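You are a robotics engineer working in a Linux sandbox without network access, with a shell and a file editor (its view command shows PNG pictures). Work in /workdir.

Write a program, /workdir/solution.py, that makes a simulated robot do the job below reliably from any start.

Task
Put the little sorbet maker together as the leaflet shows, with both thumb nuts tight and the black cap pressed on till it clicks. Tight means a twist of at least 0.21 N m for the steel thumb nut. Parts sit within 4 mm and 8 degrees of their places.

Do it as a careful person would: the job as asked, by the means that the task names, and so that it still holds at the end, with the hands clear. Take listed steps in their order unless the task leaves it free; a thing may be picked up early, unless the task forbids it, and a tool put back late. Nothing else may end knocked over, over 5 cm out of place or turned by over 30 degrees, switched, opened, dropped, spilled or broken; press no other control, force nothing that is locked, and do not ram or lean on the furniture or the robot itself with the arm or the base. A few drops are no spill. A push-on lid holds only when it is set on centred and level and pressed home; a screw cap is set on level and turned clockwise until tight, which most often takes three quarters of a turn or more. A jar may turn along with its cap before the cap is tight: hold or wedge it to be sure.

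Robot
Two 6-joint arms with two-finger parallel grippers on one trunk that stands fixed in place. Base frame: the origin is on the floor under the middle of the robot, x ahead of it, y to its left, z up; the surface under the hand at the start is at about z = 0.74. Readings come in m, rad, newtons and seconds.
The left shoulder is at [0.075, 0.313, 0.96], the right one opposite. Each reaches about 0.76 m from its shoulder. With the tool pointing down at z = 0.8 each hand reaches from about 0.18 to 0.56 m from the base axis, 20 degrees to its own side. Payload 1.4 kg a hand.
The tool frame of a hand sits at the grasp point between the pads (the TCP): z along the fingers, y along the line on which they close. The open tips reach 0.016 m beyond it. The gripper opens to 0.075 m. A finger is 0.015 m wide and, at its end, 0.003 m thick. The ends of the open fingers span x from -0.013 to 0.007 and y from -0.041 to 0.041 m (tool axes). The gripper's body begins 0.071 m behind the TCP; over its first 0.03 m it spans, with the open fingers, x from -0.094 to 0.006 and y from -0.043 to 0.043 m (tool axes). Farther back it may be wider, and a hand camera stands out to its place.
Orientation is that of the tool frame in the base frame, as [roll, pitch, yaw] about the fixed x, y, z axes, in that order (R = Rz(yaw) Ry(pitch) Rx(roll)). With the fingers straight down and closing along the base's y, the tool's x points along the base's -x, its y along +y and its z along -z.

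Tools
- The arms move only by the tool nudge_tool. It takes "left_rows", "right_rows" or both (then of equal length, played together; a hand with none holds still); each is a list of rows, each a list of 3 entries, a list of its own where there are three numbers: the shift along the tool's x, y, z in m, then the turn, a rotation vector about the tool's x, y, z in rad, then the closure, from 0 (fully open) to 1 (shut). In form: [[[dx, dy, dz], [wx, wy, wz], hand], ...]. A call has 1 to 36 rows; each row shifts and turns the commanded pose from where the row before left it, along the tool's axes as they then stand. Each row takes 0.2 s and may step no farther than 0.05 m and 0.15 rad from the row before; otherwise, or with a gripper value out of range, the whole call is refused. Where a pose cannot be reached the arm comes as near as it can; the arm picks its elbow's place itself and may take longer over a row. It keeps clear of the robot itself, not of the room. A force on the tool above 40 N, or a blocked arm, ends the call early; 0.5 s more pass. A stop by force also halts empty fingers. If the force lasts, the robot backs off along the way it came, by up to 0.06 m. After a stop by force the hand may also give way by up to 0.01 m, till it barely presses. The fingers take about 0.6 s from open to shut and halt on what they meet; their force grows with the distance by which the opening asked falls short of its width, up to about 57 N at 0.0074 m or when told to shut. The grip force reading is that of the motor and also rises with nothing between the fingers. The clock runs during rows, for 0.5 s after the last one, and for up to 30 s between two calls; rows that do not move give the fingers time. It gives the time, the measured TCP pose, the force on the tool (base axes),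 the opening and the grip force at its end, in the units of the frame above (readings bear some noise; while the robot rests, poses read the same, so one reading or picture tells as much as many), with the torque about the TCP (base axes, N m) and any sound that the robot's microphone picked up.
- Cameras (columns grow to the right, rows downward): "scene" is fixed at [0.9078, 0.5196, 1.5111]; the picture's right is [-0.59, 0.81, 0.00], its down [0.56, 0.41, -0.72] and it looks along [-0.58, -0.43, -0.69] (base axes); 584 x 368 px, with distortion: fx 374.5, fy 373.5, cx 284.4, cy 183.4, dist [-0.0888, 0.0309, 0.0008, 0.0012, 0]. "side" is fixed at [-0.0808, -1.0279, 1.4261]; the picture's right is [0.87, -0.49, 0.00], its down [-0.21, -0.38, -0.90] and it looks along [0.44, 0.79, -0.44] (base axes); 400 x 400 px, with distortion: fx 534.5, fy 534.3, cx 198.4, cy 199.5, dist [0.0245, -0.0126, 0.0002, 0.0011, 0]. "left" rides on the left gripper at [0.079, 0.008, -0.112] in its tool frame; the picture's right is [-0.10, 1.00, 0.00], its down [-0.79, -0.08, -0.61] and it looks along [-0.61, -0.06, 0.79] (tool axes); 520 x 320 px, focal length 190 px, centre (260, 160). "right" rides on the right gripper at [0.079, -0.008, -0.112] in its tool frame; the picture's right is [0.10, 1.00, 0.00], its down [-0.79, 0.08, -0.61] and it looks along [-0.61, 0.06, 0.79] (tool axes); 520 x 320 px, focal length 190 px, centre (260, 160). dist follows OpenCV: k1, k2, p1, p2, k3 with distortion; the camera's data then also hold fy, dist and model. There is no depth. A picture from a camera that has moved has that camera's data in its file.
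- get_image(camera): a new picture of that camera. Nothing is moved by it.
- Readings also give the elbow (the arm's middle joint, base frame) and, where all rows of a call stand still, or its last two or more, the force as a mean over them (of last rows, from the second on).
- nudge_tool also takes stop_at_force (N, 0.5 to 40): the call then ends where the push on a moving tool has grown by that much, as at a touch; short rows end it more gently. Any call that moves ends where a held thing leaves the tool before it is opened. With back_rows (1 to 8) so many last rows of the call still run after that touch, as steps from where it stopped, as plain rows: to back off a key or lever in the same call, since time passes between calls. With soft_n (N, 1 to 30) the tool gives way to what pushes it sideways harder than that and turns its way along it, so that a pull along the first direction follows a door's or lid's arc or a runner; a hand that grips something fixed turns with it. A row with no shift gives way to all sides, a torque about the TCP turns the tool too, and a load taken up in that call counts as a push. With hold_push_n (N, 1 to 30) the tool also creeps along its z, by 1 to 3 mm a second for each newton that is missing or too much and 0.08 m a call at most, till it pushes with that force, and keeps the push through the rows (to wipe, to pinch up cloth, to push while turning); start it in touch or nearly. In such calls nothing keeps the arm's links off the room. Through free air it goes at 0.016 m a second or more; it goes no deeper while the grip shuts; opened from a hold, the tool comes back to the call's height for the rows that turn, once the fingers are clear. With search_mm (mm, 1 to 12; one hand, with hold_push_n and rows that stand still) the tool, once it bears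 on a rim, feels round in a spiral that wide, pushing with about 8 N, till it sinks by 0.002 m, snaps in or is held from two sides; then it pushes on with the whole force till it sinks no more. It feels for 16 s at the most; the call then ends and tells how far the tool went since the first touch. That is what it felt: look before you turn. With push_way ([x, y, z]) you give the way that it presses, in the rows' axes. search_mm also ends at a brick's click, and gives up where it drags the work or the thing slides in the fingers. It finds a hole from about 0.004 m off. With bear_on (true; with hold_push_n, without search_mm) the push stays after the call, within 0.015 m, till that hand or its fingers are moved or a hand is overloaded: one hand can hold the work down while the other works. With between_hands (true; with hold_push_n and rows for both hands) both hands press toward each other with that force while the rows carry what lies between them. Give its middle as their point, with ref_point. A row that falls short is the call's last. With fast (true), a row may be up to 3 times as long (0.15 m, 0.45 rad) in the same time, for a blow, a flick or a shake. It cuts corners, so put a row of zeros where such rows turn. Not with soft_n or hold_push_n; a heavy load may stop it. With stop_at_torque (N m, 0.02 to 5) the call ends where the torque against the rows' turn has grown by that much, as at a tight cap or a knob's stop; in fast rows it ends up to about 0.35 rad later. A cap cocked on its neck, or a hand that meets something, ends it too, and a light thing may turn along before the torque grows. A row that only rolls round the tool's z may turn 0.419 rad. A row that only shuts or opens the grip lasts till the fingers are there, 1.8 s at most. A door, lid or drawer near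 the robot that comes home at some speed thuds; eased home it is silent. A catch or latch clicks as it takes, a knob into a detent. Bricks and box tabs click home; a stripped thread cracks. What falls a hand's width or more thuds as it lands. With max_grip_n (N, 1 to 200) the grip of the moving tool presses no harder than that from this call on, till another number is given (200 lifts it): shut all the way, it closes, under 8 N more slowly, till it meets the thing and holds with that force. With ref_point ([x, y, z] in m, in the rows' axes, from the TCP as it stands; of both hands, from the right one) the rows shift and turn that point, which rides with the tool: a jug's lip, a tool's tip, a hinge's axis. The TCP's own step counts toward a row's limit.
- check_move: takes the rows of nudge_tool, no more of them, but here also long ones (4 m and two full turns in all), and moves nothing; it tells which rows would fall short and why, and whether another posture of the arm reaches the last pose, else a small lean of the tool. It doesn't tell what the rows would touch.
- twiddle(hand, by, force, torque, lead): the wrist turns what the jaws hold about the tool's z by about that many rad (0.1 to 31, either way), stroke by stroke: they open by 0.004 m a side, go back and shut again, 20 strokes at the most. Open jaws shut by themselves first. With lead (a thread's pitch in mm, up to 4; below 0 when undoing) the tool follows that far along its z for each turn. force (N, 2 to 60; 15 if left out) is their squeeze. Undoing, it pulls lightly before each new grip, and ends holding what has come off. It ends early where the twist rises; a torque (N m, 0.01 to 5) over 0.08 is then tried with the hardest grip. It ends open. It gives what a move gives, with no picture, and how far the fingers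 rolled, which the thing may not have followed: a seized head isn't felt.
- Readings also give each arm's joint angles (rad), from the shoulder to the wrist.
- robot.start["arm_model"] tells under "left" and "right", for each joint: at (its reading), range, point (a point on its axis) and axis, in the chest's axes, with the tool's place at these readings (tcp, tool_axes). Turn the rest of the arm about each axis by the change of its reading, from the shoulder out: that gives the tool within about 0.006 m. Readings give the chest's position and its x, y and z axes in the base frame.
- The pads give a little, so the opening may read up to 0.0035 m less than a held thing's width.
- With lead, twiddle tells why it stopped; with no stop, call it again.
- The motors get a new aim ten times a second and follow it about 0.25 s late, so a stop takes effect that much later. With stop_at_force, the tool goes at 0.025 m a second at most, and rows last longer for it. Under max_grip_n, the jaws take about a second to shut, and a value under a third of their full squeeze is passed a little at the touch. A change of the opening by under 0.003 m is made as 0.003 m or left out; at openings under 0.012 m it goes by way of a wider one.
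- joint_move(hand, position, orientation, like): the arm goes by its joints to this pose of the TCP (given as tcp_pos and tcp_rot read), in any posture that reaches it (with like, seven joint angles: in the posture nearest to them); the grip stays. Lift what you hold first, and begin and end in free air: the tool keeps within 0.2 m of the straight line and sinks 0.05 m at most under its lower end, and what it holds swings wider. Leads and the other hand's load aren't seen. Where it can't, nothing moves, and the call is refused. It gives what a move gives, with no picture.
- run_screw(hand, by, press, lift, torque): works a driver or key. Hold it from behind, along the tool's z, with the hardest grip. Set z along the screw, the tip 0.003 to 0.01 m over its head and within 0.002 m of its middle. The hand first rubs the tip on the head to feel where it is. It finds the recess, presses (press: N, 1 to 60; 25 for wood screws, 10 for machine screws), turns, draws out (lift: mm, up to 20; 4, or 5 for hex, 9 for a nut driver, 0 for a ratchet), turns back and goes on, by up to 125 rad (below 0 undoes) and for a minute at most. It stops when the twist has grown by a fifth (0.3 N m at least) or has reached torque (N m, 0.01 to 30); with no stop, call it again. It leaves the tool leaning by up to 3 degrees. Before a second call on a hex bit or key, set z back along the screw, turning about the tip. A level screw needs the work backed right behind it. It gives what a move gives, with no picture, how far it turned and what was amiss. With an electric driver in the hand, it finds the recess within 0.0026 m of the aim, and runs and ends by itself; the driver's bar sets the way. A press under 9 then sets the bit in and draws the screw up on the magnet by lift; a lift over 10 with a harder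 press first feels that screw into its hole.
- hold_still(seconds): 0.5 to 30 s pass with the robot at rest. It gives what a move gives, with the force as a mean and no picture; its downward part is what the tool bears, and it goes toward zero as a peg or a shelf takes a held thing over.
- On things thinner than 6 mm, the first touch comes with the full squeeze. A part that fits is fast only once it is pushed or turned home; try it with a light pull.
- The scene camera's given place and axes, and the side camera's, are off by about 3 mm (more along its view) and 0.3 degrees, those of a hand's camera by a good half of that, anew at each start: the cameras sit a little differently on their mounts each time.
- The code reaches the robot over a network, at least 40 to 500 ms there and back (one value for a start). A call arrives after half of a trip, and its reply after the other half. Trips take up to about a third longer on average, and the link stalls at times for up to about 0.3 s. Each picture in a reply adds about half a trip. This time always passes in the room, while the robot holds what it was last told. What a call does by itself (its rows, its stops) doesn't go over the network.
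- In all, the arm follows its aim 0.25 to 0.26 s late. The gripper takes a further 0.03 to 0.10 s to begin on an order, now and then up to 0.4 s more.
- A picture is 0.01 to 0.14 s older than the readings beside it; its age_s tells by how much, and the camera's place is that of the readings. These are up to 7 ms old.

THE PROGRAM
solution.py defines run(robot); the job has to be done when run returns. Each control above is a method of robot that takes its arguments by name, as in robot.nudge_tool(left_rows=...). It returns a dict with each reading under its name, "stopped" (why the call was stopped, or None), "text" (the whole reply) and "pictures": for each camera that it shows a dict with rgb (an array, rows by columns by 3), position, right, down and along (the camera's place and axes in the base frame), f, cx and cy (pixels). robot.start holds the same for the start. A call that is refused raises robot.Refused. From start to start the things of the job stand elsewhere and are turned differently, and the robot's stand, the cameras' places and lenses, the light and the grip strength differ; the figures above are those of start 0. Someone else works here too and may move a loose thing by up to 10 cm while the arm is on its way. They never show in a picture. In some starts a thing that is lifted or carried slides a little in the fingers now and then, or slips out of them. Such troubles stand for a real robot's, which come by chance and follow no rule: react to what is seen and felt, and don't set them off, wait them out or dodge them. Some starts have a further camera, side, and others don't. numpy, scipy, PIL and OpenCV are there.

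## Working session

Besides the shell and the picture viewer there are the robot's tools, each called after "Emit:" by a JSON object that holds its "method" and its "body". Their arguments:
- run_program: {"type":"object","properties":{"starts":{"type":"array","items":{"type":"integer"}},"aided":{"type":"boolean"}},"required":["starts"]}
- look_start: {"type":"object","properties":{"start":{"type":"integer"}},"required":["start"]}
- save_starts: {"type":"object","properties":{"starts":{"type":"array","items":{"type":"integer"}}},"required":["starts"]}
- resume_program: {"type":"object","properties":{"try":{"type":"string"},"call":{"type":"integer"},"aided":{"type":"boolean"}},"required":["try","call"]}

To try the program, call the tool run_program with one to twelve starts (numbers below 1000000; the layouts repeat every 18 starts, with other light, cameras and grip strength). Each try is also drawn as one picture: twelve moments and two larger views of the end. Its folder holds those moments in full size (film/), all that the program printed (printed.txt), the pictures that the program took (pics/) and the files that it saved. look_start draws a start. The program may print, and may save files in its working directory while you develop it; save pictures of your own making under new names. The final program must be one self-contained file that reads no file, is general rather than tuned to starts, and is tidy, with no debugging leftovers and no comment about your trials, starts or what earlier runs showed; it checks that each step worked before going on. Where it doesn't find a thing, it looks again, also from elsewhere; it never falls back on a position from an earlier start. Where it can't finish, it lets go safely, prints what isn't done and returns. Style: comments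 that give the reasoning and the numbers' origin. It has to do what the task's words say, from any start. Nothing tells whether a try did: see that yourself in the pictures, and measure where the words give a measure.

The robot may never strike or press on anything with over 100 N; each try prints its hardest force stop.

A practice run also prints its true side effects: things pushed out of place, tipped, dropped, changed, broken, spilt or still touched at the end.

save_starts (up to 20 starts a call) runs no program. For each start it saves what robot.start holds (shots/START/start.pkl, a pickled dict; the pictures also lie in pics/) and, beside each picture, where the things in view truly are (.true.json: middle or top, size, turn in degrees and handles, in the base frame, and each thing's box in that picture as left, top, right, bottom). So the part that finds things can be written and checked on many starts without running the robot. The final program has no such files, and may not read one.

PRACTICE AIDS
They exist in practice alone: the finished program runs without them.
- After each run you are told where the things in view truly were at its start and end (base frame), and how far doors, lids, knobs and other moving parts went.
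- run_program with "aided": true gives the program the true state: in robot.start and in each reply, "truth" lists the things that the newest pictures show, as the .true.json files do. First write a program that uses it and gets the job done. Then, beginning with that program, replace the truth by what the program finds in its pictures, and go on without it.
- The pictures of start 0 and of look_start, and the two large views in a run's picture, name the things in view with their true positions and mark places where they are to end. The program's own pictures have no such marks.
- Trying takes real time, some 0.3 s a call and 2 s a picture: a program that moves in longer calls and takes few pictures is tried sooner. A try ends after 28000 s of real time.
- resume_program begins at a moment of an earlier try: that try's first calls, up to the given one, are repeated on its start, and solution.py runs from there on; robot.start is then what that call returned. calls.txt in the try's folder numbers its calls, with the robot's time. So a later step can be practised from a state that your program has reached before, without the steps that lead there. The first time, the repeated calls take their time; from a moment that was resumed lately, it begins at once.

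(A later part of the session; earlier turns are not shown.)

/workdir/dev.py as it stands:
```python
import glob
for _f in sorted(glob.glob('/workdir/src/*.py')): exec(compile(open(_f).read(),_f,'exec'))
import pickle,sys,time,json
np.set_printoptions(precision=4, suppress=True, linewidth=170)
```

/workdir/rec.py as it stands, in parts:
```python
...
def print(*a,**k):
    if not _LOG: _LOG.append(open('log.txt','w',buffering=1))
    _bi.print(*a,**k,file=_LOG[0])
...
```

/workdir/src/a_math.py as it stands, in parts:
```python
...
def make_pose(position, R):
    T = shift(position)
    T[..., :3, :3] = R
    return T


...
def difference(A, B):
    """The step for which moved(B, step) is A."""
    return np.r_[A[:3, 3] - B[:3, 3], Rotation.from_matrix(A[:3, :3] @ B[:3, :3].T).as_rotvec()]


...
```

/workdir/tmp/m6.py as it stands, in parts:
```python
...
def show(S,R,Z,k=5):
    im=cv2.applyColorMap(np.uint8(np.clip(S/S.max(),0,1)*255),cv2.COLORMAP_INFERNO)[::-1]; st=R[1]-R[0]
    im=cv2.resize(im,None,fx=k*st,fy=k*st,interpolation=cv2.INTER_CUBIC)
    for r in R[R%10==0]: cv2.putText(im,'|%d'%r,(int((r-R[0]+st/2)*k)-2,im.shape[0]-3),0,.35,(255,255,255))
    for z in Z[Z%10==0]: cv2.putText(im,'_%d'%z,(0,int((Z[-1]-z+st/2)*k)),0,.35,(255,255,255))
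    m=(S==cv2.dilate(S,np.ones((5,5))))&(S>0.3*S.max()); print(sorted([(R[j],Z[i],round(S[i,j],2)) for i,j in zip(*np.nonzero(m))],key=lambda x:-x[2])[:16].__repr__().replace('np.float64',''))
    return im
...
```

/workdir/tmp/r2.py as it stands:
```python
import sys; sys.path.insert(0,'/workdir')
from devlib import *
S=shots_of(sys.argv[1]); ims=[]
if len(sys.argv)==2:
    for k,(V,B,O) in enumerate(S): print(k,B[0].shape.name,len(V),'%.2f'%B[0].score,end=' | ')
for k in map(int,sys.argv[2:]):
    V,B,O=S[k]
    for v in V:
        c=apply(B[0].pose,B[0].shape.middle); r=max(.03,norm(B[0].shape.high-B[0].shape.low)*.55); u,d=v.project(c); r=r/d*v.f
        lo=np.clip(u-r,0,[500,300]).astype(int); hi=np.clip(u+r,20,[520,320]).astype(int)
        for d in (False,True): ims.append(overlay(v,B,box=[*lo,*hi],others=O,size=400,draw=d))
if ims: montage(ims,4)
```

```bash
cd /workdir; sed -n '/checkpoint nuton5/,/checkpoint 5nut/p' runs/018_start10/log.txt | grep -v -e 'change' -e '    trim' -e 'observer' | cut -c1-190 | head -70
```

```text
== checkpoint nuton5 call 374 t 1008.0 real 2008
  astray
  screw start 7.6 stroke 180.0 limit 0.07 grip 25 axis [-0.0, -0.1, -1.0]
      T 376 pail [0.407, -0.141, 0.838] -98.0 0 [0.74, 0.937]
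      T 376 can [0.406, -0.143, 0.821] -109.0 0 [0.754, 0.889]
      T 376 lid [0.408, -0.142, 0.895] -29.0 0 [0.882, 0.909]
      T 376 bridge [0.406, -0.142, 0.917] -98.0 0 [0.911, 0.923]
      T 376 nut [0.393, -0.238, 0.939] -67.0 0 [0.93, 0.949]
   turn 0 20 lag 13.4 [5.6, 7.6, -4.7, 5.9, -11.7, -4.2] off [-0.0, 0.2, -0.4] z 7.3 tq [40.0, 150.0, 110.0] open 0.0281 25.6
   turn 0 40 lag 7.4 [7.4, 7.7, -5.4, 6.7, -13.3, 0.9] off [-0.3, -0.0, -0.7] z 7.1 tq [-50.0, 120.0, 90.0] open 0.0281 25.9
   turn 0 60 lag 11.0 [7.7, 13.3, -13.2, 11.1, -12.9, -2.5] off [0.4, 0.2, -0.9] z 6.9 tq [30.0, 70.0, 120.0] open 0.0281 25.4
   turn 0 80 lag 8.3 [7.8, 10.6, -11.2, 9.1, -11.6, 0.3] off [0.3, 0.5, -1.0] z 6.8 tq [50.0, 60.0, 100.0] open 0.0281 25.6
   turn 0 100 lag 9.6 [8.6, 9.3, -9.3, 5.1, -13.7, -0.3] off [0.7, 0.4, -1.1] z 6.6 tq [-40.0, -120.0, 110.0] open 0.0281 26.5
   turn 0 120 lag 5.0 [10.4, 6.3, -6.4, 2.9, -18.3, 6.0] off [0.6, 0.3, -1.1] z 6.6 tq [10.0, 80.0, 100.0] open 0.0281 25.6
   turn 0 140 lag 8.1 [9.0, 8.2, -8.8, 4.5, -14.7, 1.1] off [0.7, 0.3, -1.1] z 6.6 tq [-140.0, -30.0, 70.0] open 0.0281 26.0
   turn 0 160 lag 5.8 [8.2, 9.4, -10.2, 7.0, -15.4, 2.4] off [0.6, -0.0, -1.1] z 6.6 tq [-50.0, 160.0, 70.0] open 0.0281 26.0
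   turn 0 180 lag 1.8 [9.9, 10.7, -10.4, 7.9, -11.3, 3.7] off [0.6, 0.0, -1.2] z 6.6 tq [-120.0, -40.0, 100.0] open 0.0281 25.8
      T 387 nut [0.393, -0.238, 0.939] 114.0 0 [0.93, 0.948]
   turn 1 20 lag 15.4 [7.1, 16.9, -16.2, 12.5, -12.7, -0.3] off [0.8, 1.8, -0.6] z 8.4 tq [70.0, -70.0, 110.0] open 0.0281 22.4
   turn 1 40 lag 9.1 [7.6, 12.5, -12.7, 6.1, -7.8, -1.1] off [1.4, 1.4, -0.9] z 8.1 tq [-150.0, -230.0, 100.0] open 0.0281 22.0
   turn 1 60 lag 11.1 [10.0, 14.5, -16.3, 7.7, -14.3, -0.2] off [1.9, 1.1, -0.8] z 8.2 tq [70.0, 30.0, 80.0] open 0.0281 22.6
   turn 1 80 lag 10.3 [7.5, 17.6, -21.7, 10.7, -12.1, -2.0] off [2.4, 0.5, -1.1] z 7.9 tq [0.0, 0.0, 50.0] open 0.0281 23.6
   turn 1 100 lag 3.5 [7.5, 10.1, -11.1, 1.0, -15.2, 4.7] off [2.3, 0.1, -1.2] z 7.8 tq [-20.0, -20.0, 60.0] open 0.0281 23.0
   turn 1 120 lag 3.0 [7.5, 12.3, -14.8, 4.7, -17.6, 5.2] off [2.4, -0.4, -1.1] z 7.9 tq [-70.0, 40.0, 80.0] open 0.0281 22.6
   turn 1 140 lag 9.9 [8.9, 16.7, -20.6, 12.6, -21.2, -0.6] off [1.7, -0.9, -1.2] z 7.8 tq [10.0, -120.0, 80.0] open 0.0281 22.6
   turn 1 160 lag 4.3 [10.0, 12.9, -17.3, 12.6, -24.7, 5.6] off [1.1, -1.1, -0.9] z 8.1 tq [-70.0, 70.0, 110.0] open 0.0281 23.2
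   turn 1 180 lag 0.4 [10.0, 15.6, -18.5, 17.3, -19.0, 5.2] off [0.5, -1.4, -1.0] z 8.0 tq [-130.0, -60.0, 40.0] open 0.0281 22.5
      T 401 nut [0.393, -0.238, 0.938] -65.0 0 [0.929, 0.947]
   turn 2 20 lag 16.4 [6.9, 15.4, -15.0, 9.8, -10.1, -1.6] off [1.2, 2.3, -0.6] z 8.5 tq [10.0, 130.0, 110.0] open 0.0281 22.7
   turn 2 40 lag 5.1 [7.0, 14.8, -15.8, 6.8, -7.6, 2.4] off [1.9, 1.5, -1.0] z 8.1 tq [-200.0, -130.0, 100.0] open 0.0281 23.0
   turn 2 60 lag 6.0 [8.3, 19.7, -23.3, 13.5, -12.5, 3.1] off [2.1, 1.0, -0.8] z 8.2 tq [10.0, -30.0, 80.0] open 0.0281 22.7
   turn 2 80 lag 6.4 [7.9, 20.7, -25.6, 11.8, -13.9, 2.3] off [3.1, 0.6, -1.2] z 7.8 tq [-30.0, -50.0, 120.0] open 0.0281 22.6
   turn 2 100 lag 4.8 [6.9, 16.1, -19.7, 6.9, -16.9, 2.9] off [3.0, -0.4, -1.1] z 7.9 tq [-110.0, 130.0, 80.0] open 0.0281 22.9
   turn 2 120 lag 3.1 [5.6, 14.5, -17.8, 6.3, -18.3, 3.2] off [2.8, -1.2, -1.2] z 7.9 tq [-130.0, 80.0, 60.0] open 0.0281 22.7
   turn 2 140 lag 0.4 [6.8, 10.2, -12.7, 4.8, -21.9, 6.7] off [2.0, -1.6, -1.2] z 7.9 tq [-10.0, 50.0, 70.0] open 0.0281 22.3
   turn 2 160 lag 2.2 [10.1, 11.9, -14.9, 9.8, -25.7, 7.8] off [1.2, -1.2, -1.2] z 7.8 tq [10.0, -40.0, 100.0] open 0.0281 23.0
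   turn 2 180 lag 3.0 [8.5, 12.1, -12.8, 11.0, -18.0, 1.1] off [0.4, -1.6, -1.3] z 7.7 tq [-110.0, 0.0, 50.0] open 0.0281 22.7
      T 415 dasher [0.407, -0.142, 0.856] 82.0 0 [0.758, 0.954]
      T 415 nut [0.393, -0.238, 0.938] 117.0 0 [0.929, 0.947]
   turn 3 20 lag 14.4 [8.0, 20.8, -20.7, 12.2, -10.5, 1.6] off [1.7, 2.9, -1.0] z 8.3 tq [50.0, 100.0, 80.0] open 0.0279 22.7
   turn 3 40 lag 9.1 [8.1, 17.1, -19.1, 6.4, -6.1, -0.6] off [2.7, 2.2, -1.1] z 8.2 tq [-40.0, 110.0, 60.0] open 0.0279 22.9
   turn 3 60 lag 5.0 [8.5, 24.1, -28.6, 14.4, -12.5, 4.3] off [3.1, 1.3, -1.1] z 8.1 tq [10.0, 70.0, 100.0] open 0.0279 22.6
   turn 3 80 lag 6.3 [5.9, 24.7, -30.8, 12.5, -12.0, 0.4] off [4.2, 0.3, -1.5] z 7.8 tq [-30.0, 10.0, 130.0] open 0.0279 22.9
   turn 3 100 lag 9.6 [5.7, 20.5, -24.2, 7.3, -14.8, -3.2] off [3.9, -0.6, -1.6] z 7.7 tq [0.0, 40.0, 90.0] open 0.0278 22.2
   turn 3 120 lag 3.3 [7.2, 15.9, -19.3, 4.4, -23.3, 4.7] off [3.6, -1.5, -1.5] z 7.7 tq [-80.0, 0.0, 110.0] open 0.0278 22.0
   turn 3 140 lag 7.1 [9.5, 19.3, -23.8, 13.5, -24.7, 2.9] off [2.4, -1.3, -1.4] z 7.9 tq [10.0, 40.0, 120.0] open 0.0277 22.1
   turn 3 160 lag 1.6 [9.9, 14.3, -17.0, 12.3, -28.9, 8.3] off [1.2, -1.9, -1.6] z 7.7 tq [10.0, 180.0, 0.0] open 0.0277 21.5
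   turn 3 180 lag -4.7 [10.4, 12.8, -13.1, 14.0, -25.5, 10.5] off [0.1, -2.5, -1.8] z 7.4 tq [-50.0, 20.0, 120.0] open 0.0276 21.1
      T 429 can [0.406, -0.143, 0.821] -108.0 0 [0.754, 0.889]
      T 429 bridge [0.406, -0.142, 0.917] -97.0 0 [0.911, 0.923]
      T 429 nut [0.394, -0.238, 0.937] -58.0 0 [0.928, 0.946]
   turn 4 20 lag 9.2 [7.3, 26.9, -32.0, 16.0, -4.1, 5.7] off [3.1, 4.3, -0.7] z 9.2 tq [-10.0, -140.0, 60.0] open 0.0245 22.8
   turn 4 40 lag 9.1 [8.9, 21.0, -28.0, 7.4, -5.4, 0.1] off [4.6, 3.1, -0.5] z 9.3 tq [-50.0, 10.0, 70.0] open 0.0245 22.6
   turn 4 60 lag 10.8 [7.6, 24.7, -33.8, 10.4, -10.0, -2.7] off [5.4, 1.6, -0.6] z 9.3 tq [-30.0, 100.0, 110.0] open 0.0245 22.3
   turn 4 80 lag 6.4 [6.2, 29.4, -40.9, 13.5, -15.1, 0.7] off [6.4, 0.2, -1.0] z 8.9 tq [-10.0, 180.0, 120.0] open 0.0245 22.9
   turn 4 100 lag 6.1 [8.8, 25.0, -34.6, 8.8, -23.8, 3.7] off [6.2, -0.8, -1.0] z 8.9 tq [150.0, -40.0, 80.0] open 0.0245 22.5
   turn 4 120 lag 2.2 [6.1, 18.7, -26.7, 4.9, -26.3, 4.7] off [5.4, -2.4, -0.9] z 8.9 tq [-50.0, 130.0, 140.0] open 0.0245 23.1
   turn 4 140 lag 4.0 [6.0, 16.6, -24.5, 9.8, -33.6, 2.5] off [3.7, -4.0, -0.8] z 9.0 tq [-50.0, 120.0, 80.0] open 0.0245 22.9
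   turn 4 160 lag 0.9 [10.1, 17.9, -25.7, 18.6, -38.1, 9.2] off [2.0, -3.5, -1.0] z 8.9 tq [50.0, -240.0, 110.0] open 0.0245 22.7
   turn 4 180 lag -8.3 [7.4, 16.1, -22.0, 24.3, -31.5, 11.0] off [0.1, -4.6, -0.9] z 8.9 tq [-130.0, 80.0, 70.0] open 0.0245 22.5
      T 443 pail [0.407, -0.142, 0.838] -97.0 0 [0.74, 0.937]
      T 443 can [0.407, -0.143, 0.821] -108.0 0 [0.754, 0.889]
      T 443 nut [0.394, -0.239, 0.936] 140.0 0 [0.927, 0.945]
   turn 5 20 lag 9.2 [5.6, 31.5, -37.1, 22.6, -7.9, 4.2] off [3.0, 3.0, -0.6] z 9.4 tq [-120.0, 10.0, 40.0] open 0.0248 24.4
   turn 5 40 lag 7.3 [11.1, 25.8, -32.1, 16.0, -11.3, 4.5] off [3.4, 2.6, -0.7] z 9.4 tq [200.0, 250.0, 100.0] open 0.0248 24.8
   turn 5 60 lag 2.1 [7.3, 35.8, -46.5, 25.5, -12.8, 6.1] off [4.6, 1.2, -0.7] z 9.3 tq [10.0, -20.0, 80.0] open 0.0248 24.4
   turn 5 80 lag 6.4 [7.7, 24.1, -32.4, 10.1, -15.0, 2.2] off [5.2, 0.6, -1.1] z 8.9 tq [170.0, 120.0, 110.0] open 0.0248 23.8
   turn 5 100 lag 8.0 [5.1, 28.7, -37.1, 15.6, -17.3, -2.0] off [5.0, -1.1, -1.2] z 8.8 tq [20.0, 40.0, 80.0] open 0.0248 24.3
   turn 5 120 lag 0.5 [5.6, 24.6, -32.2, 14.1, -21.6, 5.9] off [4.5, -1.7, -1.1] z 8.9 tq [120.0, -70.0, 110.0] open 0.0248 24.6
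   turn 5 140 lag 0.3 [8.0, 23.2, -30.1, 16.4, -27.4, 8.3] off [3.5, -2.1, -1.3] z 8.8 tq [10.0, -50.0, 90.0] open 0.0248 23.9
```

```bash
cd /workdir; grep -E '^(nut|crank|cap|bridge) \[' runs/018_start10/log.txt; sed -n '/checkpoint nuton5/,/checkpoint 5nut/p' runs/018_start10/log.txt | tail -n +71 | grep -E -e ' T ' -e 'turn [0-9]+ (20|180) ' -e 'seat|measured|released|>>' | cut -c1-190;  sed -n '/checkpoint nuton5/,/checkpoint 5nut/p' runs/018_start10/log.txt | grep turn | tail -n 8 | cut -c1-190
```

```text
bridge [0.4699 0.1197 0.7578] 90 0 0.82
crank [0.4056 0.021  0.7472] 92 1 0.72
cap [0.2868 0.2698 0.7379] 0 0 0.8
nut [0.4162 0.1369 0.7472] 1 0 0.76
nut [ 0.2407 -0.0581  0.7404] 32 0 0.75
   turn 5 180 lag -6.2 [6.7, 19.5, -23.4, 22.4, -24.1, 8.4] off [0.8, -3.4, -1.3] z 8.8 tq [-90.0, 160.0, 90.0] open 0.0248 24.4
      T 457 dasher [0.407, -0.142, 0.856] 83.0 0 [0.758, 0.954]
      T 457 lid [0.408, -0.143, 0.895] -29.0 0 [0.882, 0.909]
      T 457 nut [0.394, -0.239, 0.936] -40.0 0 [0.927, 0.945]
   turn 6 20 lag 9.2 [5.4, 34.2, -42.2, 25.6, -7.1, 4.0] off [3.5, 3.2, -0.3] z 9.7 tq [50.0, 10.0, 70.0] open 0.0244 24.4
   turn 6 180 lag -9.2 [10.1, 20.5, -26.6, 25.1, -31.3, 14.7] off [1.1, -3.7, -1.1] z 8.9 tq [-20.0, 190.0, 120.0] open 0.0244 24.0
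      T 471 nut [0.394, -0.239, 0.935] 141.0 0 [0.926, 0.944]
   turn 7 20 lag 8.2 [7.4, 35.3, -42.6, 23.4, -5.7, 6.9] off [3.8, 4.3, -0.7] z 9.5 tq [70.0, 140.0, 90.0] open 0.0244 24.0
   turn 7 180 lag -15.0 [7.5, 20.9, -26.2, 26.3, -31.9, 17.9] off [0.9, -4.6, -1.4] z 8.8 tq [-40.0, 170.0, 80.0] open 0.0244 24.4
      T 485 nut [0.395, -0.239, 0.935] -40.0 0 [0.926, 0.944]
   turn 8 20 lag 7.2 [8.6, 38.2, -47.7, 24.3, -7.1, 9.1] off [4.8, 4.8, -0.5] z 9.7 tq [110.0, 50.0, 100.0] open 0.0244 24.0
   turn 8 180 lag -14.7 [7.4, 25.9, -32.7, 31.3, -32.9, 17.6] off [1.4, -4.9, -1.3] z 8.9 tq [-100.0, -140.0, 140.0] open 0.0244 23.1
      T 499 can [0.407, -0.144, 0.821] -108.0 0 [0.754, 0.889]
      T 499 bridge [0.406, -0.143, 0.917] -97.0 0 [0.911, 0.923]
      T 499 nut [0.395, -0.239, 0.934] 140.0 0 [0.925, 0.943]
   turn 9 20 lag 4.2 [5.0, 37.3, -46.3, 21.5, -5.2, 8.5] off [5.3, 4.0, -0.7] z 9.5 tq [-20.0, -10.0, 100.0] open 0.0244 24.3
   turn 9 180 lag -12.6 [5.5, 28.4, -35.4, 32.3, -34.8, 13.6] off [1.7, -5.8, -1.5] z 8.7 tq [-20.0, -110.0, 110.0] open 0.0244 24.0
      T 513 dasher [0.408, -0.143, 0.856] 83.0 0 [0.758, 0.954]
      T 513 lid [0.408, -0.143, 0.895] -28.0 0 [0.882, 0.909]
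      T 513 bridge [0.407, -0.143, 0.917] -96.0 0 [0.911, 0.923]
      T 513 nut [0.396, -0.24, 0.933] -39.0 0 [0.924, 0.942]
   turn 10 20 lag 8.3 [7.5, 41.1, -51.6, 25.6, -10.0, 7.1] off [5.7, 4.1, -0.5] z 9.5 tq [30.0, 170.0, 80.0] open 0.0244 23.3
   turn 10 180 lag -14.4 [6.4, 31.4, -40.6, 37.0, -37.2, 16.3] off [2.0, -5.9, -1.3] z 8.7 tq [-80.0, 200.0, 80.0] open 0.0244 23.8
      T 527 can [0.407, -0.144, 0.821] -107.0 0 [0.754, 0.889]
      T 527 nut [0.396, -0.24, 0.933] 140.0 0 [0.924, 0.942]
   turn 11 20 lag 0.3 [3.4, 43.9, -55.2, 27.6, -8.3, 11.0] off [6.0, 3.2, -0.6] z 9.5 tq [90.0, 80.0, 90.0] open 0.0244 23.0
   turn 11 180 lag -10.5 [8.7, 33.3, -42.5, 35.8, -39.6, 14.7] off [2.6, -5.6, -1.4] z 8.6 tq [-40.0, -70.0, 90.0] open 0.0244 23.4
      T 541 pail [0.407, -0.143, 0.838] -96.0 0 [0.74, 0.937]
      T 541 dasher [0.408, -0.143, 0.856] 84.0 0 [0.758, 0.954]
      T 541 nut [0.396, -0.24, 0.932] -39.0 0 [0.923, 0.941]
   turn 12 20 lag 2.3 [5.4, 47.8, -59.8, 28.3, -8.3, 10.9] off [6.8, 4.1, -0.9] z 9.3 tq [-60.0, 160.0, 120.0] open 0.0244 24.0
   >> 1337.2 stopped in row 3 (right hand): the held thing left the tool; the commanded pose is now the measured one ['stopped in row 3 (right hand): the held thing left the tool; the comman
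      T 550 pail [0.407, -0.143, 0.838] -97.0 0 [0.74, 0.937]
      T 550 can [0.407, -0.145, 0.821] -107.0 0 [0.754, 0.889]
      T 550 dasher [0.408, -0.144, 0.856] 83.0 0 [0.758, 0.954]
      T 550 lid [0.408, -0.144, 0.895] -28.0 0 [0.882, 0.909]
      T 550 bridge [0.407, -0.144, 0.917] -96.0 0 [0.911, 0.923]
      T 550 nut [0.396, -0.241, 0.932] -78.0 0 [0.923, 0.941]
  seat [23.7, 0.4, 6.3, 21.9, -36.7, -1257.7] [5.7, -0.3, 1.5]
  measured nut [-0.5, 0.2, -0.8, -0.7, 0.5, 3.1] 0.32 94 [-96.4, -15.5, 185.5, -27.0, -27.9, -1260.8]
  measured pail [0.5, 1.0, -0.7, 1.2, 1.6, 6.1] 0.45 854 [0.0, 0.0, 0.0, 0.0, 0.0, 0.0]
  released at [15.6, -0.5, 1.5, 19.1, -37.3, -1260.7]
   turn 11 120 lag 1.6 [9.2, 37.0, -51.2, 21.3, -38.5, 9.0] off [7.5, -3.3, -1.3] z 8.8 tq [70.0, -110.0, 110.0] open 0.0244 23.1
   turn 11 140 lag -8.3 [6.6, 28.9, -40.3, 17.6, -41.5, 15.7] off [6.2, -4.9, -1.3] z 8.8 tq [-130.0, -60.0, 90.0] open 0.0244 23.9
   turn 11 160 lag -8.1 [7.4, 34.6, -46.4, 31.8, -42.9, 15.7] off [4.4, -5.2, -1.3] z 8.8 tq [-120.0, 200.0, 120.0] open 0.0244 23.2
   turn 11 180 lag -10.5 [8.7, 33.3, -42.5, 35.8, -39.6, 14.7] off [2.6, -5.6, -1.4] z 8.6 tq [-40.0, -70.0, 90.0] open 0.0244 23.4
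   turn 12 20 lag 2.3 [5.4, 47.8, -59.8, 28.3, -8.3, 10.9] off [6.8, 4.1, -0.9] z 9.3 tq [-60.0, 160.0, 120.0] open 0.0244 24.0
   turn 12 40 lag 30.2 [11.6, 51.4, -67.7, 31.9, -12.5, -17.9] off [8.4, 2.9, -1.0] z 9.2 tq [-150.0, 10.0, 350.0] open 0.0246 24.2
   turn 12 60 lag 26.2 [12.2, 51.2, -72.3, 17.3, -16.9, -13.0] off [12.8, 2.9, -1.2] z 9.0 tq [-110.0, 0.0, 320.0] open 0.026 26.3
   turn 12 80 lag 133.2 [0.0, 0.0, 0.0, 0.0, 0.0, 0.0] off [24.6, -3.1, -3.1] z 7.0 tq [-90.0, -20.0, -70.0] open 0.0016 0.2
```

```bash
cd /workdir; sed -n '/checkpoint 4nut/,/checkpoint nuton5/p' runs/018_start10/log.txt | grep -v -e 'change' -e '    trim' -e 'observer' -e '^left' -e arrive | cut -c1-150 | tail -n 42;
```

```text
  sighted nut [-0.0, -0.3, 0.0, 0.1, -0.1, -15.1] 0.68 40
  sighted nut [0.9, -0.2, -0.4, 0.1, -0.0, -2.1] 0.77 96
  at pick [-0.6, -0.3, -0.2, 2.8, 3.2, 2.0]
  closed [-0.7, -0.6, -0.2, -1.4, -1.6, -2.9] 0.0281 50.1
Trouble: the fingers closed to 28 mm on the nut t 739.7
      T 291 nut [0.238, -0.053, 0.749] -117.0 0 [0.74, 0.758]
  locate nut 0.12 [112.5, -114.4, 11.5, 222.7, 45.0, -696.9] 0.5996303848236783
  locate nut 0.16 [-0.1, -0.7, -0.8, 13.5, -0.7, 4.8] 0.6818274037827005
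nut right 4.1 t 834.5
  sighted nut [0.1, 0.1, 0.2, 0.0, -0.2, -6.1] 0.7 43
  sighted nut [0.0, 0.1, 0.3, 0.0, -0.2, 8.5] 0.77 99
  at pick [-1.2, -0.2, 0.7, 0.5, 4.8, -1.4]
  closed [-1.5, 0.4, 0.0, 5.7, 5.3, -0.5] 0.0281 49.7
Trouble: the fingers closed to 28 mm on the nut t 850.2
      T 324 nut [0.238, -0.052, 0.749] -118.0 0 [0.74, 0.758]
  locate nut 0.12 [-0.5, 1.1, 0.3, 5.9, 21.0, 22.2] 0.6137689093911401
nut right 3.9 t 898.9
  sighted nut [-0.3, -0.9, 0.3, 0.1, -0.3, -25.2] 0.71 44
  sighted nut [0.1, 0.7, -0.1, -0.0, -0.0, -6.9] 0.78 101
  at pick [-0.3, 0.3, 2.1, -2.7, -1.4, -2.4]
  closed [-0.3, 0.2, 2.2, -2.7, -1.4, -2.4] 0.0281 50.0
Trouble: the fingers closed to 28 mm on the nut t 916.0
  locate nut 0.12 [-0.1, -0.0, -0.1, 3.2, -13.7, 18.0] 0.7587654125081948
nut right 3.9 t 964.3
  sighted nut [0.5, -0.6, 0.1, 0.1, -0.2, -7.5] 0.68 40
  sighted nut [-0.2, 0.8, -0.3, 0.1, -0.1, 3.2] 0.77 96
  at pick [1.0, -0.4, 0.4, -3.9, 1.1, -6.3]
  closed [0.9, -0.9, 0.1, -6.4, 2.0, -6.3] 0.0279 50.2
  lifted [1.3, 0.0, -0.9, -2.9, -1.3, -5.5] 0.0279 [-0.5, 0.6, -2.9]
      T 363 nut [0.24, -0.053, 0.784] -117.0 0 [0.775, 0.793]
  grip [0.7, -1.4, -0.6, -3.3, 4.2, 2.9] 0.8 38
      T 367 nut [0.392, -0.236, 0.964] -67.0 4 [0.954, 0.974]
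  grip [-0.0, -0.3, 0.3, 25.5, -1.8, 4.4] 0.71 37
  measured nut [0.0, 0.2, -0.0, 5.7, -0.4, 4.3] 0.75 71 [-96.8, 1.4, 216.4, 13.1, -30.9, 8.9]
  measured pail [0.2, -1.0, -0.2, -3.9, 1.1, 1.1] 0.68 738 [0.0, 0.0, 0.0, 0.0, -0.0, 0.0]
      T 370 nut [0.395, -0.236, 0.947] -67.0 2 [0.938, 0.957]
  grip [0.0, 0.2, -0.0, 11.1, -0.5, 0.5] 0.77 37
  measured nut [0.0, 0.2, -0.3, 3.5, -2.5, 0.6] 0.81 67 [-95.9, -1.3, 199.4, 4.2, -14.1, 2.4]
  measured pail [0.8, 0.2, -0.2, -0.2, -2.5, -0.4] 0.65 702 [0.0, 0.0, 0.0, -0.0, 0.0, -0.0]
  peck pail 197.0 [0.0, 0.0, 0.0] [[0.3, 0.1, -5.4]] [-3.3, -0.9, 1.0] None
  nut entered True
== checkpoint nuton5 call 374 t 1008.0 real 2008
```

```bash
cd /workdir; sed -n '/checkpoint 5nut/,$p' runs/018_start10/log.txt | grep -v -e 'change' -e '    trim' -e 'observer' -e '^left' -e arrive -e 'measured pail' -e ' grip'| cut -c1-150 | head -n 100;
```

```text
== checkpoint 5nut call 556 t 1342.0 real 2752
crank right 1.2 t 1354.9
  sighted crank [-1.6, 0.4, -0.0, 1.1, -0.6, 3.1] 0.5 3
  sighted crank [1.6, 0.1, -1.0, -2.5, 4.3, -8.3] 0.73 218
  at pick [-0.3, 0.6, 0.8, 2.9, -3.5, -2.3]
  closed [-0.7, 0.3, 0.0, 2.9, -3.4, -0.3] 0.0211 49.8
  lifted [-0.4, 0.2, -4.4, -5.9, 0.4, 1.3] 0.0211 [2.0, 2.7, -4.2]
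      T 569 crank [0.4, 0.06, 0.811] 93.0 1 [0.778, 0.845]
      T 573 crank [0.379, -0.136, 1.007] 172.0 1 [0.974, 1.041]
  measured crank [0.2, 0.2, 0.1, 9.9, -2.5, 12.5] 0.58 354 [1.9, -2.5, 235.7, -4.3, -13.8, 1584.1]
  measured dasher [-0.5, -0.8, -0.5, 3.5, -2.7, 0.2] 0.4 102 [-1.7, -3.2, 18.9, -4.3, -4.5, -11.6]
      T 576 crank [0.379, -0.14, 0.991] 171.0 2 [0.958, 1.025]
  measured crank [-0.1, -0.4, -0.0, -11.1, 3.2, -8.6] 0.65 343 [-3.5, -3.9, 219.9, 29.2, 20.5, 1541.5]
  measured dasher [0.2, 0.1, -0.8, -0.1, 0.1, 0.3] 0.49 85 [-1.9, -3.1, 17.7, -1.9, -6.5, -17.0]
  peck dasher 196.0 [0.0, 0.0, 0.0] [[3.4, 1.7, 0.9]] [-1.4, -0.9, 1.9] None
  peck dasher 196.0 [-0.6, 0.6, 0.0] [[-1.4, 1.6, 0.0]] [-3.1, 0.2, 2.3] None
      T 590 dasher [0.407, -0.144, 0.856] 84.0 0 [0.758, 0.954]
      T 590 crank [0.379, -0.142, 0.988] 173.0 0 [0.955, 1.021]
  measured crank [0.1, -0.1, 0.1, -4.5, -2.5, -1.2] 0.66 344 [-3.3, -4.2, 216.4, -4.4, 4.4, 1552.5]
  measured dasher [0.0, -0.5, 0.1, 2.4, 0.2, 0.0] 0.46 74 [-2.6, -3.1, 17.9, 0.0, -9.0, -23.6]
  peck dasher 196.0 [0.1, -1.2, 0.0] [[6.3, 2.2, 0.8]] [-3.7, -0.1, -0.7] None
  peck dasher 196.0 [0.9, 1.1, 0.0] [[5.5, 4.2, 1.0]] [-2.8, -1.1, 1.6] None
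      T 600 dasher [0.407, -0.144, 0.856] 85.0 0 [0.758, 0.954]
      T 600 crank [0.377, -0.143, 0.989] 174.0 0 [0.956, 1.022]
  measured crank [-0.1, -0.2, 0.0, -7.3, 0.4, 0.7] 0.66 347 [-3.4, -2.6, 217.6, 7.3, 3.7, 1578.7]
  measured dasher [0.3, -0.3, -0.1, 1.6, 0.9, 0.5] 0.47 79 [-2.9, -3.7, 17.6, 0.9, -8.6, -23.5]
  peck dasher 196.0 [-1.6, -0.3, 0.0] [[-1.8, 0.1, -6.8]] [-2.7, 0.2, -1.4] None
      T 607 dasher [0.406, -0.143, 0.856] 85.0 0 [0.758, 0.954]
      T 607 lid [0.407, -0.144, 0.895] -28.0 0 [0.882, 0.909]
      T 607 crank [0.384, -0.143, 0.986] 173.0 2 [0.951, 1.021]
  measured crank [-0.1, 0.0, 0.1, 3.4, -0.0, 6.2] 0.64 344 [-1.7, -10.8, 215.4, -43.7, 4.7, 1570.7]
  measured dasher [-0.0, -0.1, -0.8, 0.9, -0.3, 0.6] 0.41 78 [-2.8, -3.7, 17.1, 0.8, -9.1, -24.2]
  peck dasher 185.0 [0.0, 0.0, 0.0] [[9.9, 4.0, 2.0]] [3.0, 1.3, 1.1] None
  peck dasher 185.0 [-0.2, 0.2, 0.0] [[11.9, -0.7, 2.2]] [-3.3, 0.0, 1.6] None
      T 627 dasher [0.407, -0.143, 0.856] 83.0 1 [0.758, 0.955]
      T 627 lid [0.406, -0.144, 0.895] -28.0 0 [0.882, 0.909]
      T 627 crank [0.381, -0.142, 0.986] 173.0 3 [0.951, 1.021]
  measured crank [0.0, -0.2, 0.1, 0.8, -6.3, -7.7] 0.66 346 [-1.6, -8.2, 215.7, -41.2, 21.9, 1566.8]
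  measured dasher [0.9, 0.5, -0.3, -1.7, 3.7, 0.1] 0.41 73 [-2.5, -4.5, 17.0, 3.7, -6.4, -25.5]
  peck dasher 185.0 [0.0, -0.5, 0.0] [[-7.1, 1.4, -6.1]] [-2.7, 0.1, -2.9] None
  seat [0.0, -2.2, 0.2, -8.4, 0.4, 4.0] [3.4, 0.1, 3.1]
      T 640 dasher [0.406, -0.144, 0.856] 83.0 0 [0.758, 0.954]
      T 640 crank [0.372, -0.14, 0.954] 173.0 4 [0.918, 0.991]
  measured crank [-0.2, 0.4, 0.6, -3.7, -24.1, 20.5] 0.45 374 [-1.7, 1.7, 181.0, -9.1, 26.1, 1596.2]
  measured dasher [-1.1, -0.7, 0.3, 3.3, -5.0, -0.2] 0.46 57 [-2.5, -3.8, 17.7, 2.0, -8.8, -24.5]
  released at [-1.9, -1.5, -3.0, -13.3, -20.7, 25.6]
== checkpoint 6crank call 641 t 1505.6 real 3128
cap right 3.7 t 1521.1
  sighted cap [0.1, 1.1, -1.2, -0.6, -0.2, 0.0] 0.66 40
  sighted cap [1.2, 1.6, -0.6, -1.1, -0.1, 0.0] 0.74 82
  at pick [0.1, -0.2, -0.2, -6.3, -0.5, 2.1]
  closed [-0.5, 0.3, -0.2, -2.9, -0.3, 2.3] 0.0212 28.0
  lifted [-0.4, -2.5, -7.8, -14.5, 3.2, 1.3] 0.0212 [0.1, 0.7, -3.0]
      T 655 cap [0.281, 0.273, 0.777] 28.0 1 [0.766, 0.787]
      T 658 cap [0.406, -0.143, 0.984] -54.0 1 [0.974, 0.994]
  measured cap [-0.9, 0.0, 0.5, 1.6, 1.5, -0.0] 0.67 30 [-0.2, -0.3, 235.0, 0.9, 17.2, -2875.1]
  measured dasher [-0.1, 1.2, -0.8, -6.1, -0.3, 0.1] 0.4 37 [-0.8, -5.7, 16.7, 1.9, -3.2, -22.5]
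      T 661 cap [0.411, -0.145, 0.964] -55.0 1 [0.954, 0.974]
  measured cap [-0.5, 0.0, 0.3, 2.6, -0.8, -0.0] 0.58 22 [-1.6, -5.0, 214.9, -0.8, 19.3, -2882.1]
  measured dasher [-0.3, -0.1, 0.5, 0.5, -1.5, 0.0] 0.6 18 [-0.9, -6.5, 16.6, -1.9, -3.6, -22.7]
  peck dasher 196.0 [0.0, 0.0, 0.0] [[1.1, -0.2, 1.7]] [-4.8, -2.6, 2.5] None
  peck dasher 196.0 [-0.3, 0.3, 0.0] [[0.5, 0.2, 1.9]] [-3.6, -3.9, 1.9] None
      T 681 dasher [0.406, -0.145, 0.856] 83.0 0 [0.758, 0.954]
      T 681 crank [0.372, -0.141, 0.954] 173.0 4 [0.918, 0.991]
  measured cap [-0.2, 0.1, 0.4, 1.9, -1.6, -0.0] 0.58 22 [-1.5, -4.4, 215.1, 3.2, 15.2, -2877.4]
  measured dasher [-0.1, -0.2, 1.0, 1.0, -0.9, -0.1] 0.54 22 [-0.7, -7.5, 16.6, -4.4, -4.9, -23.5]
  peck dasher 196.0 [0.1, -0.6, 0.0] [[3.2, 0.6, 2.2]] [-3.5, -0.9, 4.3] None
  peck dasher 196.0 [0.5, 0.6, 0.0] [[2.8, 1.9, 1.9]] [-5.6, -2.7, 2.7] None
      T 692 crank [0.372, -0.141, 0.954] 174.0 4 [0.918, 0.991]
      T 692 cap [0.412, -0.145, 0.965] -55.0 1 [0.955, 0.975]
  measured cap [-0.3, 0.1, 0.2, 2.5, -2.6, -0.0] 0.52 21 [-1.5, -6.0, 216.3, 0.3, 0.6, -2880.7]
  measured dasher [-0.1, -0.1, 0.6, 0.5, -1.1, -0.1] 0.48 24 [-1.0, -8.0, 16.6, -7.2, -4.6, -24.6]
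  peck dasher 196.0 [-0.9, -0.2, 0.0] [[1.0, 0.6, 2.3]] [-4.8, -1.9, 2.1] None
  peck dasher 196.0 [0.8, -0.5, 0.0] [[3.6, -0.1, 1.8]] [-5.6, -2.0, 2.0] None
      T 712 crank [0.373, -0.14, 0.954] 174.0 4 [0.918, 0.991]
      T 712 cap [0.414, -0.146, 0.966] -55.0 1 [0.956, 0.976]
  measured cap [-0.3, 0.1, 0.2, 2.0, -1.7, -0.0] 0.53 23 [-1.9, -7.1, 217.3, -6.8, 5.0, -2881.9]
  measured dasher [0.1, -0.1, 0.6, 0.7, -0.1, -0.1] 0.46 24 [-1.1, -8.9, 16.7, -8.7, -3.6, -25.8]
  peck dasher 196.0 [-0.3, 1.0, 0.0] [[3.4, 2.4, 1.8]] [-4.4, -2.5, 2.6] None
  peck dasher 196.0 [-0.5, -1.0, 0.0] [[2.6, -0.8, 1.6]] [-7.0, -2.7, 2.5] None
      T 732 dasher [0.408, -0.144, 0.856] 84.0 0 [0.758, 0.954]
      T 732 crank [0.374, -0.14, 0.954] 174.0 4 [0.918, 0.991]
  measured cap [-0.5, -0.2, 0.3, 3.9, -2.7, -0.1] 0.51 21 [-1.6, -6.7, 217.7, 4.5, 7.4, -2878.1]
  measured dasher [0.2, -0.0, 0.2, 0.1, 0.3, -0.1] 0.47 24 [-1.1, -9.5, 16.7, -8.4, -2.8, -26.5]
  peck dasher 196.0 [1.2, 0.4, 0.0] [[4.7, 1.5, 2.1]] [-5.1, -2.9, 3.5] None
  peck dasher 196.0 [-1.2, 0.5, 0.0] [[0.7, 4.5, 2.0]] [-3.6, -1.9, 3.5] None
      T 752 cap [0.412, -0.147, 0.964] -55.0 1 [0.954, 0.974]
  measured cap [0.3, -0.5, 0.1, 6.0, -2.4, -0.2] 0.61 22 [-2.7, -4.9, 216.4, 6.0, 22.8, -2876.8]
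  measured dasher [0.3, 0.1, 0.2, -0.3, 0.9, -0.1] 0.51 24 [-1.1, -9.3, 16.9, -9.4, -1.5, -28.2]
  peck dasher 196.0 [0.6, -1.3, 0.0] [[2.4, -1.6, 1.9]] [-5.0, -2.4, 4.0] None
  peck dasher 196.0 [0.4, 1.4, 0.0] [[2.2, 2.0, 2.0]] [-3.9, -2.4, 2.1] None
Trouble: the cap does not go in t 1753.0
      T 772 cap [0.416, -0.143, 0.964] -54.0 1 [0.953, 0.974]
      T 776 cap [0.309, -0.073, 0.78] -93.0 2 [0.769, 0.79]
      T 780 cap [0.312, -0.072, 0.75] -94.0 0 [0.74, 0.76]
  sighted cap [1.5, -3.8, -0.9, 0.8, 0.1, -0.0] 0.7 43
  locate cap 0.12 [-1.9, 0.9, 1.1, -33.7, 39.3, 0.1] 0.7388036354276905
cap right 2.7 t 1802.3
  sighted cap [0.3, 0.0, -0.1, 0.0, 0.0, -0.0] 0.73 16
  sighted cap [0.0, 0.6, -0.8, 0.0, -0.0, 0.0] 0.78 40
```

```bash
cd /workdir
cat > tmp/d1.py <<'E'
import sys; sys.path.insert(0,'/workdir')
from devlib import *
st,log=pickle.load(open('runs/018_start10/log.pkl','rb'))
side='right'
def tcp(r): return make_pose(r[side+'_tcp_pos'],Rotation.from_euler('xyz',r[side+'_tcp_rot']).as_matrix())
def run(rule,lo,hi,show):
    aim=tcp(log[lo][2]); out=[]
    for i in range(lo+1,hi):
        n,k,r=log[i]
        if n!='nudge_tool' or side+'_rows' not in k: continue
        for s,w,c in k[side+'_rows']: aim=rule(aim,np.array(s),np.array(w))
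        if show(k[side+'_rows'],r): out.append(difference(tcp(r),aim)*1e3)
    return np.array(out)
def plain(a,s,w): return a@make_pose(s,Rotation.from_rotvec(w).as_matrix())
rules={'plain':plain}
for ds in (3,4,5):
    for dw in (3,4,9): rules[f'r{ds}{dw}']=lambda a,s,w,ds=ds,dw=dw: plain(a,s.round(ds),w.round(dw))
print(log[374][2]['stopped'],log[374][2]['text'][:300])
for n,f in rules.items():
    o=run(f,374,545,lambda rows,r:len(rows)>15)
    print(n,o[0].round(1),o[5].round(1),o[-1].round(1))
print(np.array([r[0]+r[1] for r in log[377][1]['right_rows']]).round(5))
for i in range(376,392):
    n,k,r=log[i]
    if n=='nudge_tool': print(i,len(k['right_rows']),r['t'],r['right_joint angles'],r['right_opening'])
E
python3 tmp/d1.py
```

```text
stopped in row 3 (right hand): the force on the tool changed by as much as was asked; the commanded pose now lies on the row's line, as far along as the tool got t: 1009.2
left_tcp_pos: [0.3428, -0.0631, 0.9261]
left_tcp_rot: [2.271, -0.237, 0.651]
left_ft_force: [-0.3, 0.1, 0.3]
left_ft_torque: [-0.01, 0.0, -0.02]
left_opening: 0.0441
left_grasp_force: 0.1
left_joint angles: [1.107, 0.227, 0.0, 2.217, -0.161, 1.866, -1.632]
left_elbow: [0.0959, 0.2288, 1.21
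plain [  1.6   0.1  -2.    2.   20.8 -10.1] [  5.5   1.4  -2.8   0.2  21.3 -19.2] [ 11.3   2.4  -2.5   2.2  20.8 -29.1]
r33 [-0.9 -5.9 -2.5 -3.2 14.3 -7. ] [ -6.5 -33.9 -11.6 -27.3 -10.3  -6.3] [ -7.  -64.7 -18.5 -49.3 -43.   -7.5]
r34 [ -0.9  -5.9  -2.5   1.8  20.3 -10.4] [ -6.  -34.2 -11.2  -1.1  17.4 -19.8] [ -5.6 -65.5 -17.1  -0.9  12.9 -30. ]
r39 [ -0.9  -5.9  -2.5   2.   20.8 -10.1] [ -5.9 -34.2 -11.2   0.2  21.3 -19.2] [ -5.6 -65.5 -17.1   2.2  20.8 -29.1]
r43 [ 0.9 -0.2 -2.3 -3.2 14.3 -7. ] [  0.8  -0.   -3.1 -27.3 -10.3  -6.3] [  2.1  -0.   -2.4 -49.3 -43.   -7.5]
r44 [  0.9  -0.2  -2.2   1.8  20.3 -10.4] [  1.   -0.1  -3.   -1.1  17.4 -19.8] [  2.4  -0.3  -2.5  -0.9  12.9 -30. ]
r49 [  0.9  -0.2  -2.2   2.   20.8 -10.1] [  1.   -0.1  -3.    0.2  21.3 -19.2] [  2.4  -0.3  -2.5   2.2  20.8 -29.1]
r53 [ 1.5  0.1 -2.1 -3.2 14.3 -7. ] [  5.2   1.4  -3.1 -27.3 -10.3  -6.3] [ 10.9   2.5  -3.1 -49.3 -43.   -7.5]
r54 [  1.6   0.1  -2.1   1.8  20.3 -10.4] [  5.3   1.4  -3.1  -1.1  17.4 -19.8] [ 11.1   2.3  -2.9  -0.9  12.9 -30. ]
r59 [  1.5   0.1  -2.1   2.   20.8 -10.1] [  5.3   1.4  -3.1   0.2  21.3 -19.2] [ 11.1   2.3  -2.9   2.2  20.8 -29.1]
[[-0.0016  0.0005  0.0067 -0.0307 -0.0045  0.0982]
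 [-0.0004 -0.0002 -0.0001 -0.0037 -0.0012  0.0872]
 [-0.0004 -0.0002 -0.0001 -0.0037 -0.0012  0.0872]
 [-0.0004 -0.0002 -0.0002 -0.0036 -0.0013  0.0872]]
376 3 1010.9 [0.29, 0.335, 0.0, 1.552, 1.274, 1.567, -1.014] 0.0281
377 4 1012.4 [0.262, 0.401, 0.0, 1.466, 1.312, 1.562, -0.703] 0.0281
378 4 1013.9 [0.222, 0.445, 0.0, 1.403, 1.34, 1.545, -0.391] 0.0281
379 4 1015.5 [0.176, 0.469, 0.0, 1.367, 1.354, 1.527, -0.089] 0.0281
380 4 1017.2 [0.129, 0.466, 0.0, 1.37, 1.347, 1.508, 0.213] 0.0281
381 4 1018.7 [0.086, 0.433, 0.0, 1.415, 1.319, 1.494, 0.518] 0.0281
382 4 1020.3 [0.047, 0.382, 0.0, 1.487, 1.281, 1.487, 0.834] 0.0281
383 4 1021.8 [0.017, 0.321, 0.0, 1.571, 1.243, 1.477, 1.152] 0.0281
384 4 1023.3 [0.003, 0.25, 0.0, 1.663, 1.201, 1.478, 1.487] 0.0281
385 4 1024.9 [0.007, 0.178, 0.0, 1.752, 1.166, 1.48, 1.841] 0.0281
387 3 1026.5 [0.014, 0.182, 0.0, 1.74, 1.175, 1.482, 1.847] 0.0411
388 36 1034.4 [0.297, 0.344, 0.0, 1.536, 1.283, 1.571, -1.009] 0.0411
389 1 1035.3 [0.297, 0.344, 0.0, 1.536, 1.283, 1.571, -1.009] 0.0411
390 3 1037.2 [0.3, 0.34, 0.0, 1.541, 1.281, 1.576, -1.009] 0.0281
391 4 1038.8 [0.267, 0.408, 0.0, 1.45, 1.325, 1.564, -0.698] 0.0281
```

```bash
cd /workdir; cat >> tmp/d1.py <<'E'
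print()
def sig(v,n): return np.array([float(f'%.{n}g'%x) for x in v])
def absr(a,s,w,dp,dr):
    b=plain(a,s,w); e=Rotation.from_matrix(b[:3,:3]).as_euler('xyz')
    return make_pose(b[:3,3].round(dp),Rotation.from_euler('xyz',e.round(dr)).as_matrix())
rules={'trunc':lambda a,s,w:plain(a,s.round(4),np.trunc(w*1e4)/1e4),'sig3':lambda a,s,w:plain(a,s.round(4),sig(w,3)),'sig2':lambda a,s,w:plain(a,s.round(4),sig(w,2)),
 'abs43':lambda a,s,w:absr(a,s,w,4,3),'abs44':lambda a,s,w:absr(a,s,w,4,4),
 'r4abs3':lambda a,s,w:absr(a,s.round(4),w,9,3)}
for n,f in rules.items():
    o=run(f,374,545,lambda rows,r:len(rows)>15)
    print(n,o[0].round(1),o[5].round(1),o[-1].round(1))
print(run(lambda a,s,w:plain(a,s.round(4),w.round(4)),374,545,lambda rows,r:len(rows)>15).round(1))
print(np.array([r[0]+r[1] for r in log[388][1]['right_rows']]).round(5)[:8])
E
python3 tmp/d1.py | tail -n 28
```

```text
391 4 1038.8 [0.267, 0.408, 0.0, 1.45, 1.325, 1.564, -0.698] 0.0281

trunc [ 0.9 -0.2 -2.2  1.8 20.5 -9.5] [  1.   -0.1  -3.   -1.   19.8 -16.2] [  2.4  -0.4  -2.5  -0.8  18.3 -23.7]
sig3 [  0.9  -0.2  -2.2   2.   20.8 -10.4] [  1.   -0.1  -3.    0.1  21.1 -18.6] [  2.4  -0.3  -2.5   2.2  20.5 -28.4]
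sig2 [ 0.9 -0.2 -2.2  1.1 19.6 -6.5] [  0.9  -0.1  -3.   -2.5  16.9 -20.1] [  2.3  -0.5  -2.4  -3.4  10.8 -19.9]
abs43 [  1.3   0.3  -1.7   1.4  17.2 -11.2] [  4.4   2.4  -1.3  -3.8  20.9 -24.2] [  9.3   4.1   0.7  -3.2  11.2 -36.1]
abs44 [  1.1   0.4  -1.8   2.   21.1 -10. ] [  3.    2.6  -1.5   0.5  21.8 -17.4] [  6.7   4.7  -0.2   1.4  20.9 -26.4]
r4abs3 [  0.9  -0.2  -2.2   1.4  17.2 -11.2] [  1.1   0.   -3.   -3.8  20.9 -24.2] [  2.6  -0.1  -2.4  -3.2  11.2 -36.1]
[[  0.9  -0.2  -2.2   1.8  20.3 -10.4]
 [  1.7  -0.2  -2.    2.7  15.3 -16.4]
 [  1.9   0.4  -2.6   2.1  21.  -19.6]
 [  2.    0.3  -2.    0.7  15.6 -16.7]
 [  1.6   0.3  -2.9   0.1  13.8 -17.8]
 [  1.   -0.1  -3.   -1.1  17.4 -19.8]
 [  1.3   0.9  -3.4  -4.5  13.5 -19.8]
 [  1.5   0.6  -3.2  -0.8  11.7 -23.8]
 [  2.3   1.1  -2.   -1.1  11.1 -24.9]
 [  1.    0.4  -2.7  -2.8  12.8 -24.9]
 [  0.5  -0.5  -2.6  -1.2  11.7 -21.9]
 [  2.4  -0.3  -2.5  -0.9  12.9 -30. ]]
[[-0.0002  0.0016 -0.0014 -0.0003  0.0186 -0.0854]
 [ 0.0001 -0.0011  0.0001  0.0091  0.0007 -0.0864]
 [ 0.0002 -0.0011  0.0001  0.0091  0.0007 -0.0864]
 [ 0.0012 -0.0004  0.0002  0.006   0.0013 -0.0894]
 [ 0.0013 -0.0003  0.0002  0.006   0.0013 -0.0894]
 [ 0.001  -0.0003  0.0003  0.0062  0.0008 -0.089 ]
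 [ 0.0011 -0.0002  0.0003  0.0062  0.0008 -0.089 ]
 [-0.     -0.0004  0.0003  0.0068 -0.0009 -0.0868]]
```

```bash
cd /workdir; python3 tmp/r2.py 018_start10
```

```text
0 can 1 0.77 | 1 can 2 0.78 | 2 can 1 0.81 | 3 can 1 0.74 | 4 can 2 0.75 | 5 can 1 0.85 | 6 can 2 0.84 | 7 can 2 0.85 | 8 dasher 1 0.60 | 9 dasher 2 0.72 | 10 dasher 1 0.72 | 11 dasher 1 0.72 | 12 dasher 2 0.67 | 13 dasher 2 0.65 | 14 lid 1 0.86 | 15 lid 2 0.84 | 16 lid 1 0.72 | 17 lid 1 0.78 | 18 lid 2 0.76 | 19 lid 1 0.72 | 20 lid 2 0.69 | 21 lid 2 0.74 | 22 bridge 1 0.87 | 23 bridge 1 0.79 | 24 bridge 1 0.64 | 25 bridge 2 0.76 | 26 bridge 1 0.77 | 27 bridge 2 0.84 | 28 bridge 2 0.77 | 29 nut 1 0.87 | 30 nut 2 0.88 | 31 nut 1 0.88 | 32 nut 2 0.87 | 33 nut 1 0.68 | 34 nut 2 0.77 | 35 nut 1 0.70 | 36 nut 2 0.77 | 37 nut 1 0.71 | 38 nut 2 0.78 | 39 nut 1 0.68 | 40 nut 2 0.77 | 41 nut 1 0.80 | 42 nut 1 0.71 | 43 nut 2 0.75 | 44 nut 1 0.77 | 45 nut 2 0.81 | 46 nut 2 0.32 | 47 crank 1 0.50 | 48 crank 2 0.73 | 49 crank 1 0.66 | 50 crank 1 0.64 | 51 crank 2 0.58 | 52 crank 1 0.61 | 53 crank 2 0.65 | 54 crank 1 0.62 | 55 crank 2 0.66 | 56 crank 1 0.61 | 57 crank 2 0.66 | 58 crank 1 0.60 | 59 crank 2 0.64 | 60 crank 1 0.62 | 61 crank 2 0.66 | 62 crank 2 0.45 | 63 cap 1 0.66 | 64 cap 2 0.74 | 65 cap 1 0.56 | 66 cap 1 0.63 | 67 cap 2 0.67 | 68 cap 1 0.45 | 69 cap 2 0.58 | 70 cap 1 0.42 | 71 cap 2 0.58 | 72 cap 1 0.45 | 73 cap 2 0.52 | 74 cap 1 0.52 | 75 cap 2 0.53 | 76 cap 1 0.48 | 77 cap 2 0.51 | 78 cap 1 0.50 | 79 cap 2 0.61 | 80 cap 1 0.39 | 81 cap 1 0.40 | 82 cap 1 0.70 | 83 cap 1 0.73 | 84 cap 2 0.78 | 85 cap 1 0.69 | 86 cap 1 0.70 | 87 cap 2 0.75 | 88 cap 1 0.70 | 89 cap 2 0.75 | 90 cap 2 0.26 | 91 cap 1 0.40 | 
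```

```bash
cd /workdir; python3 tmp/r2.py 018_start10 30 45 53 69
```

```text
(no output)
```

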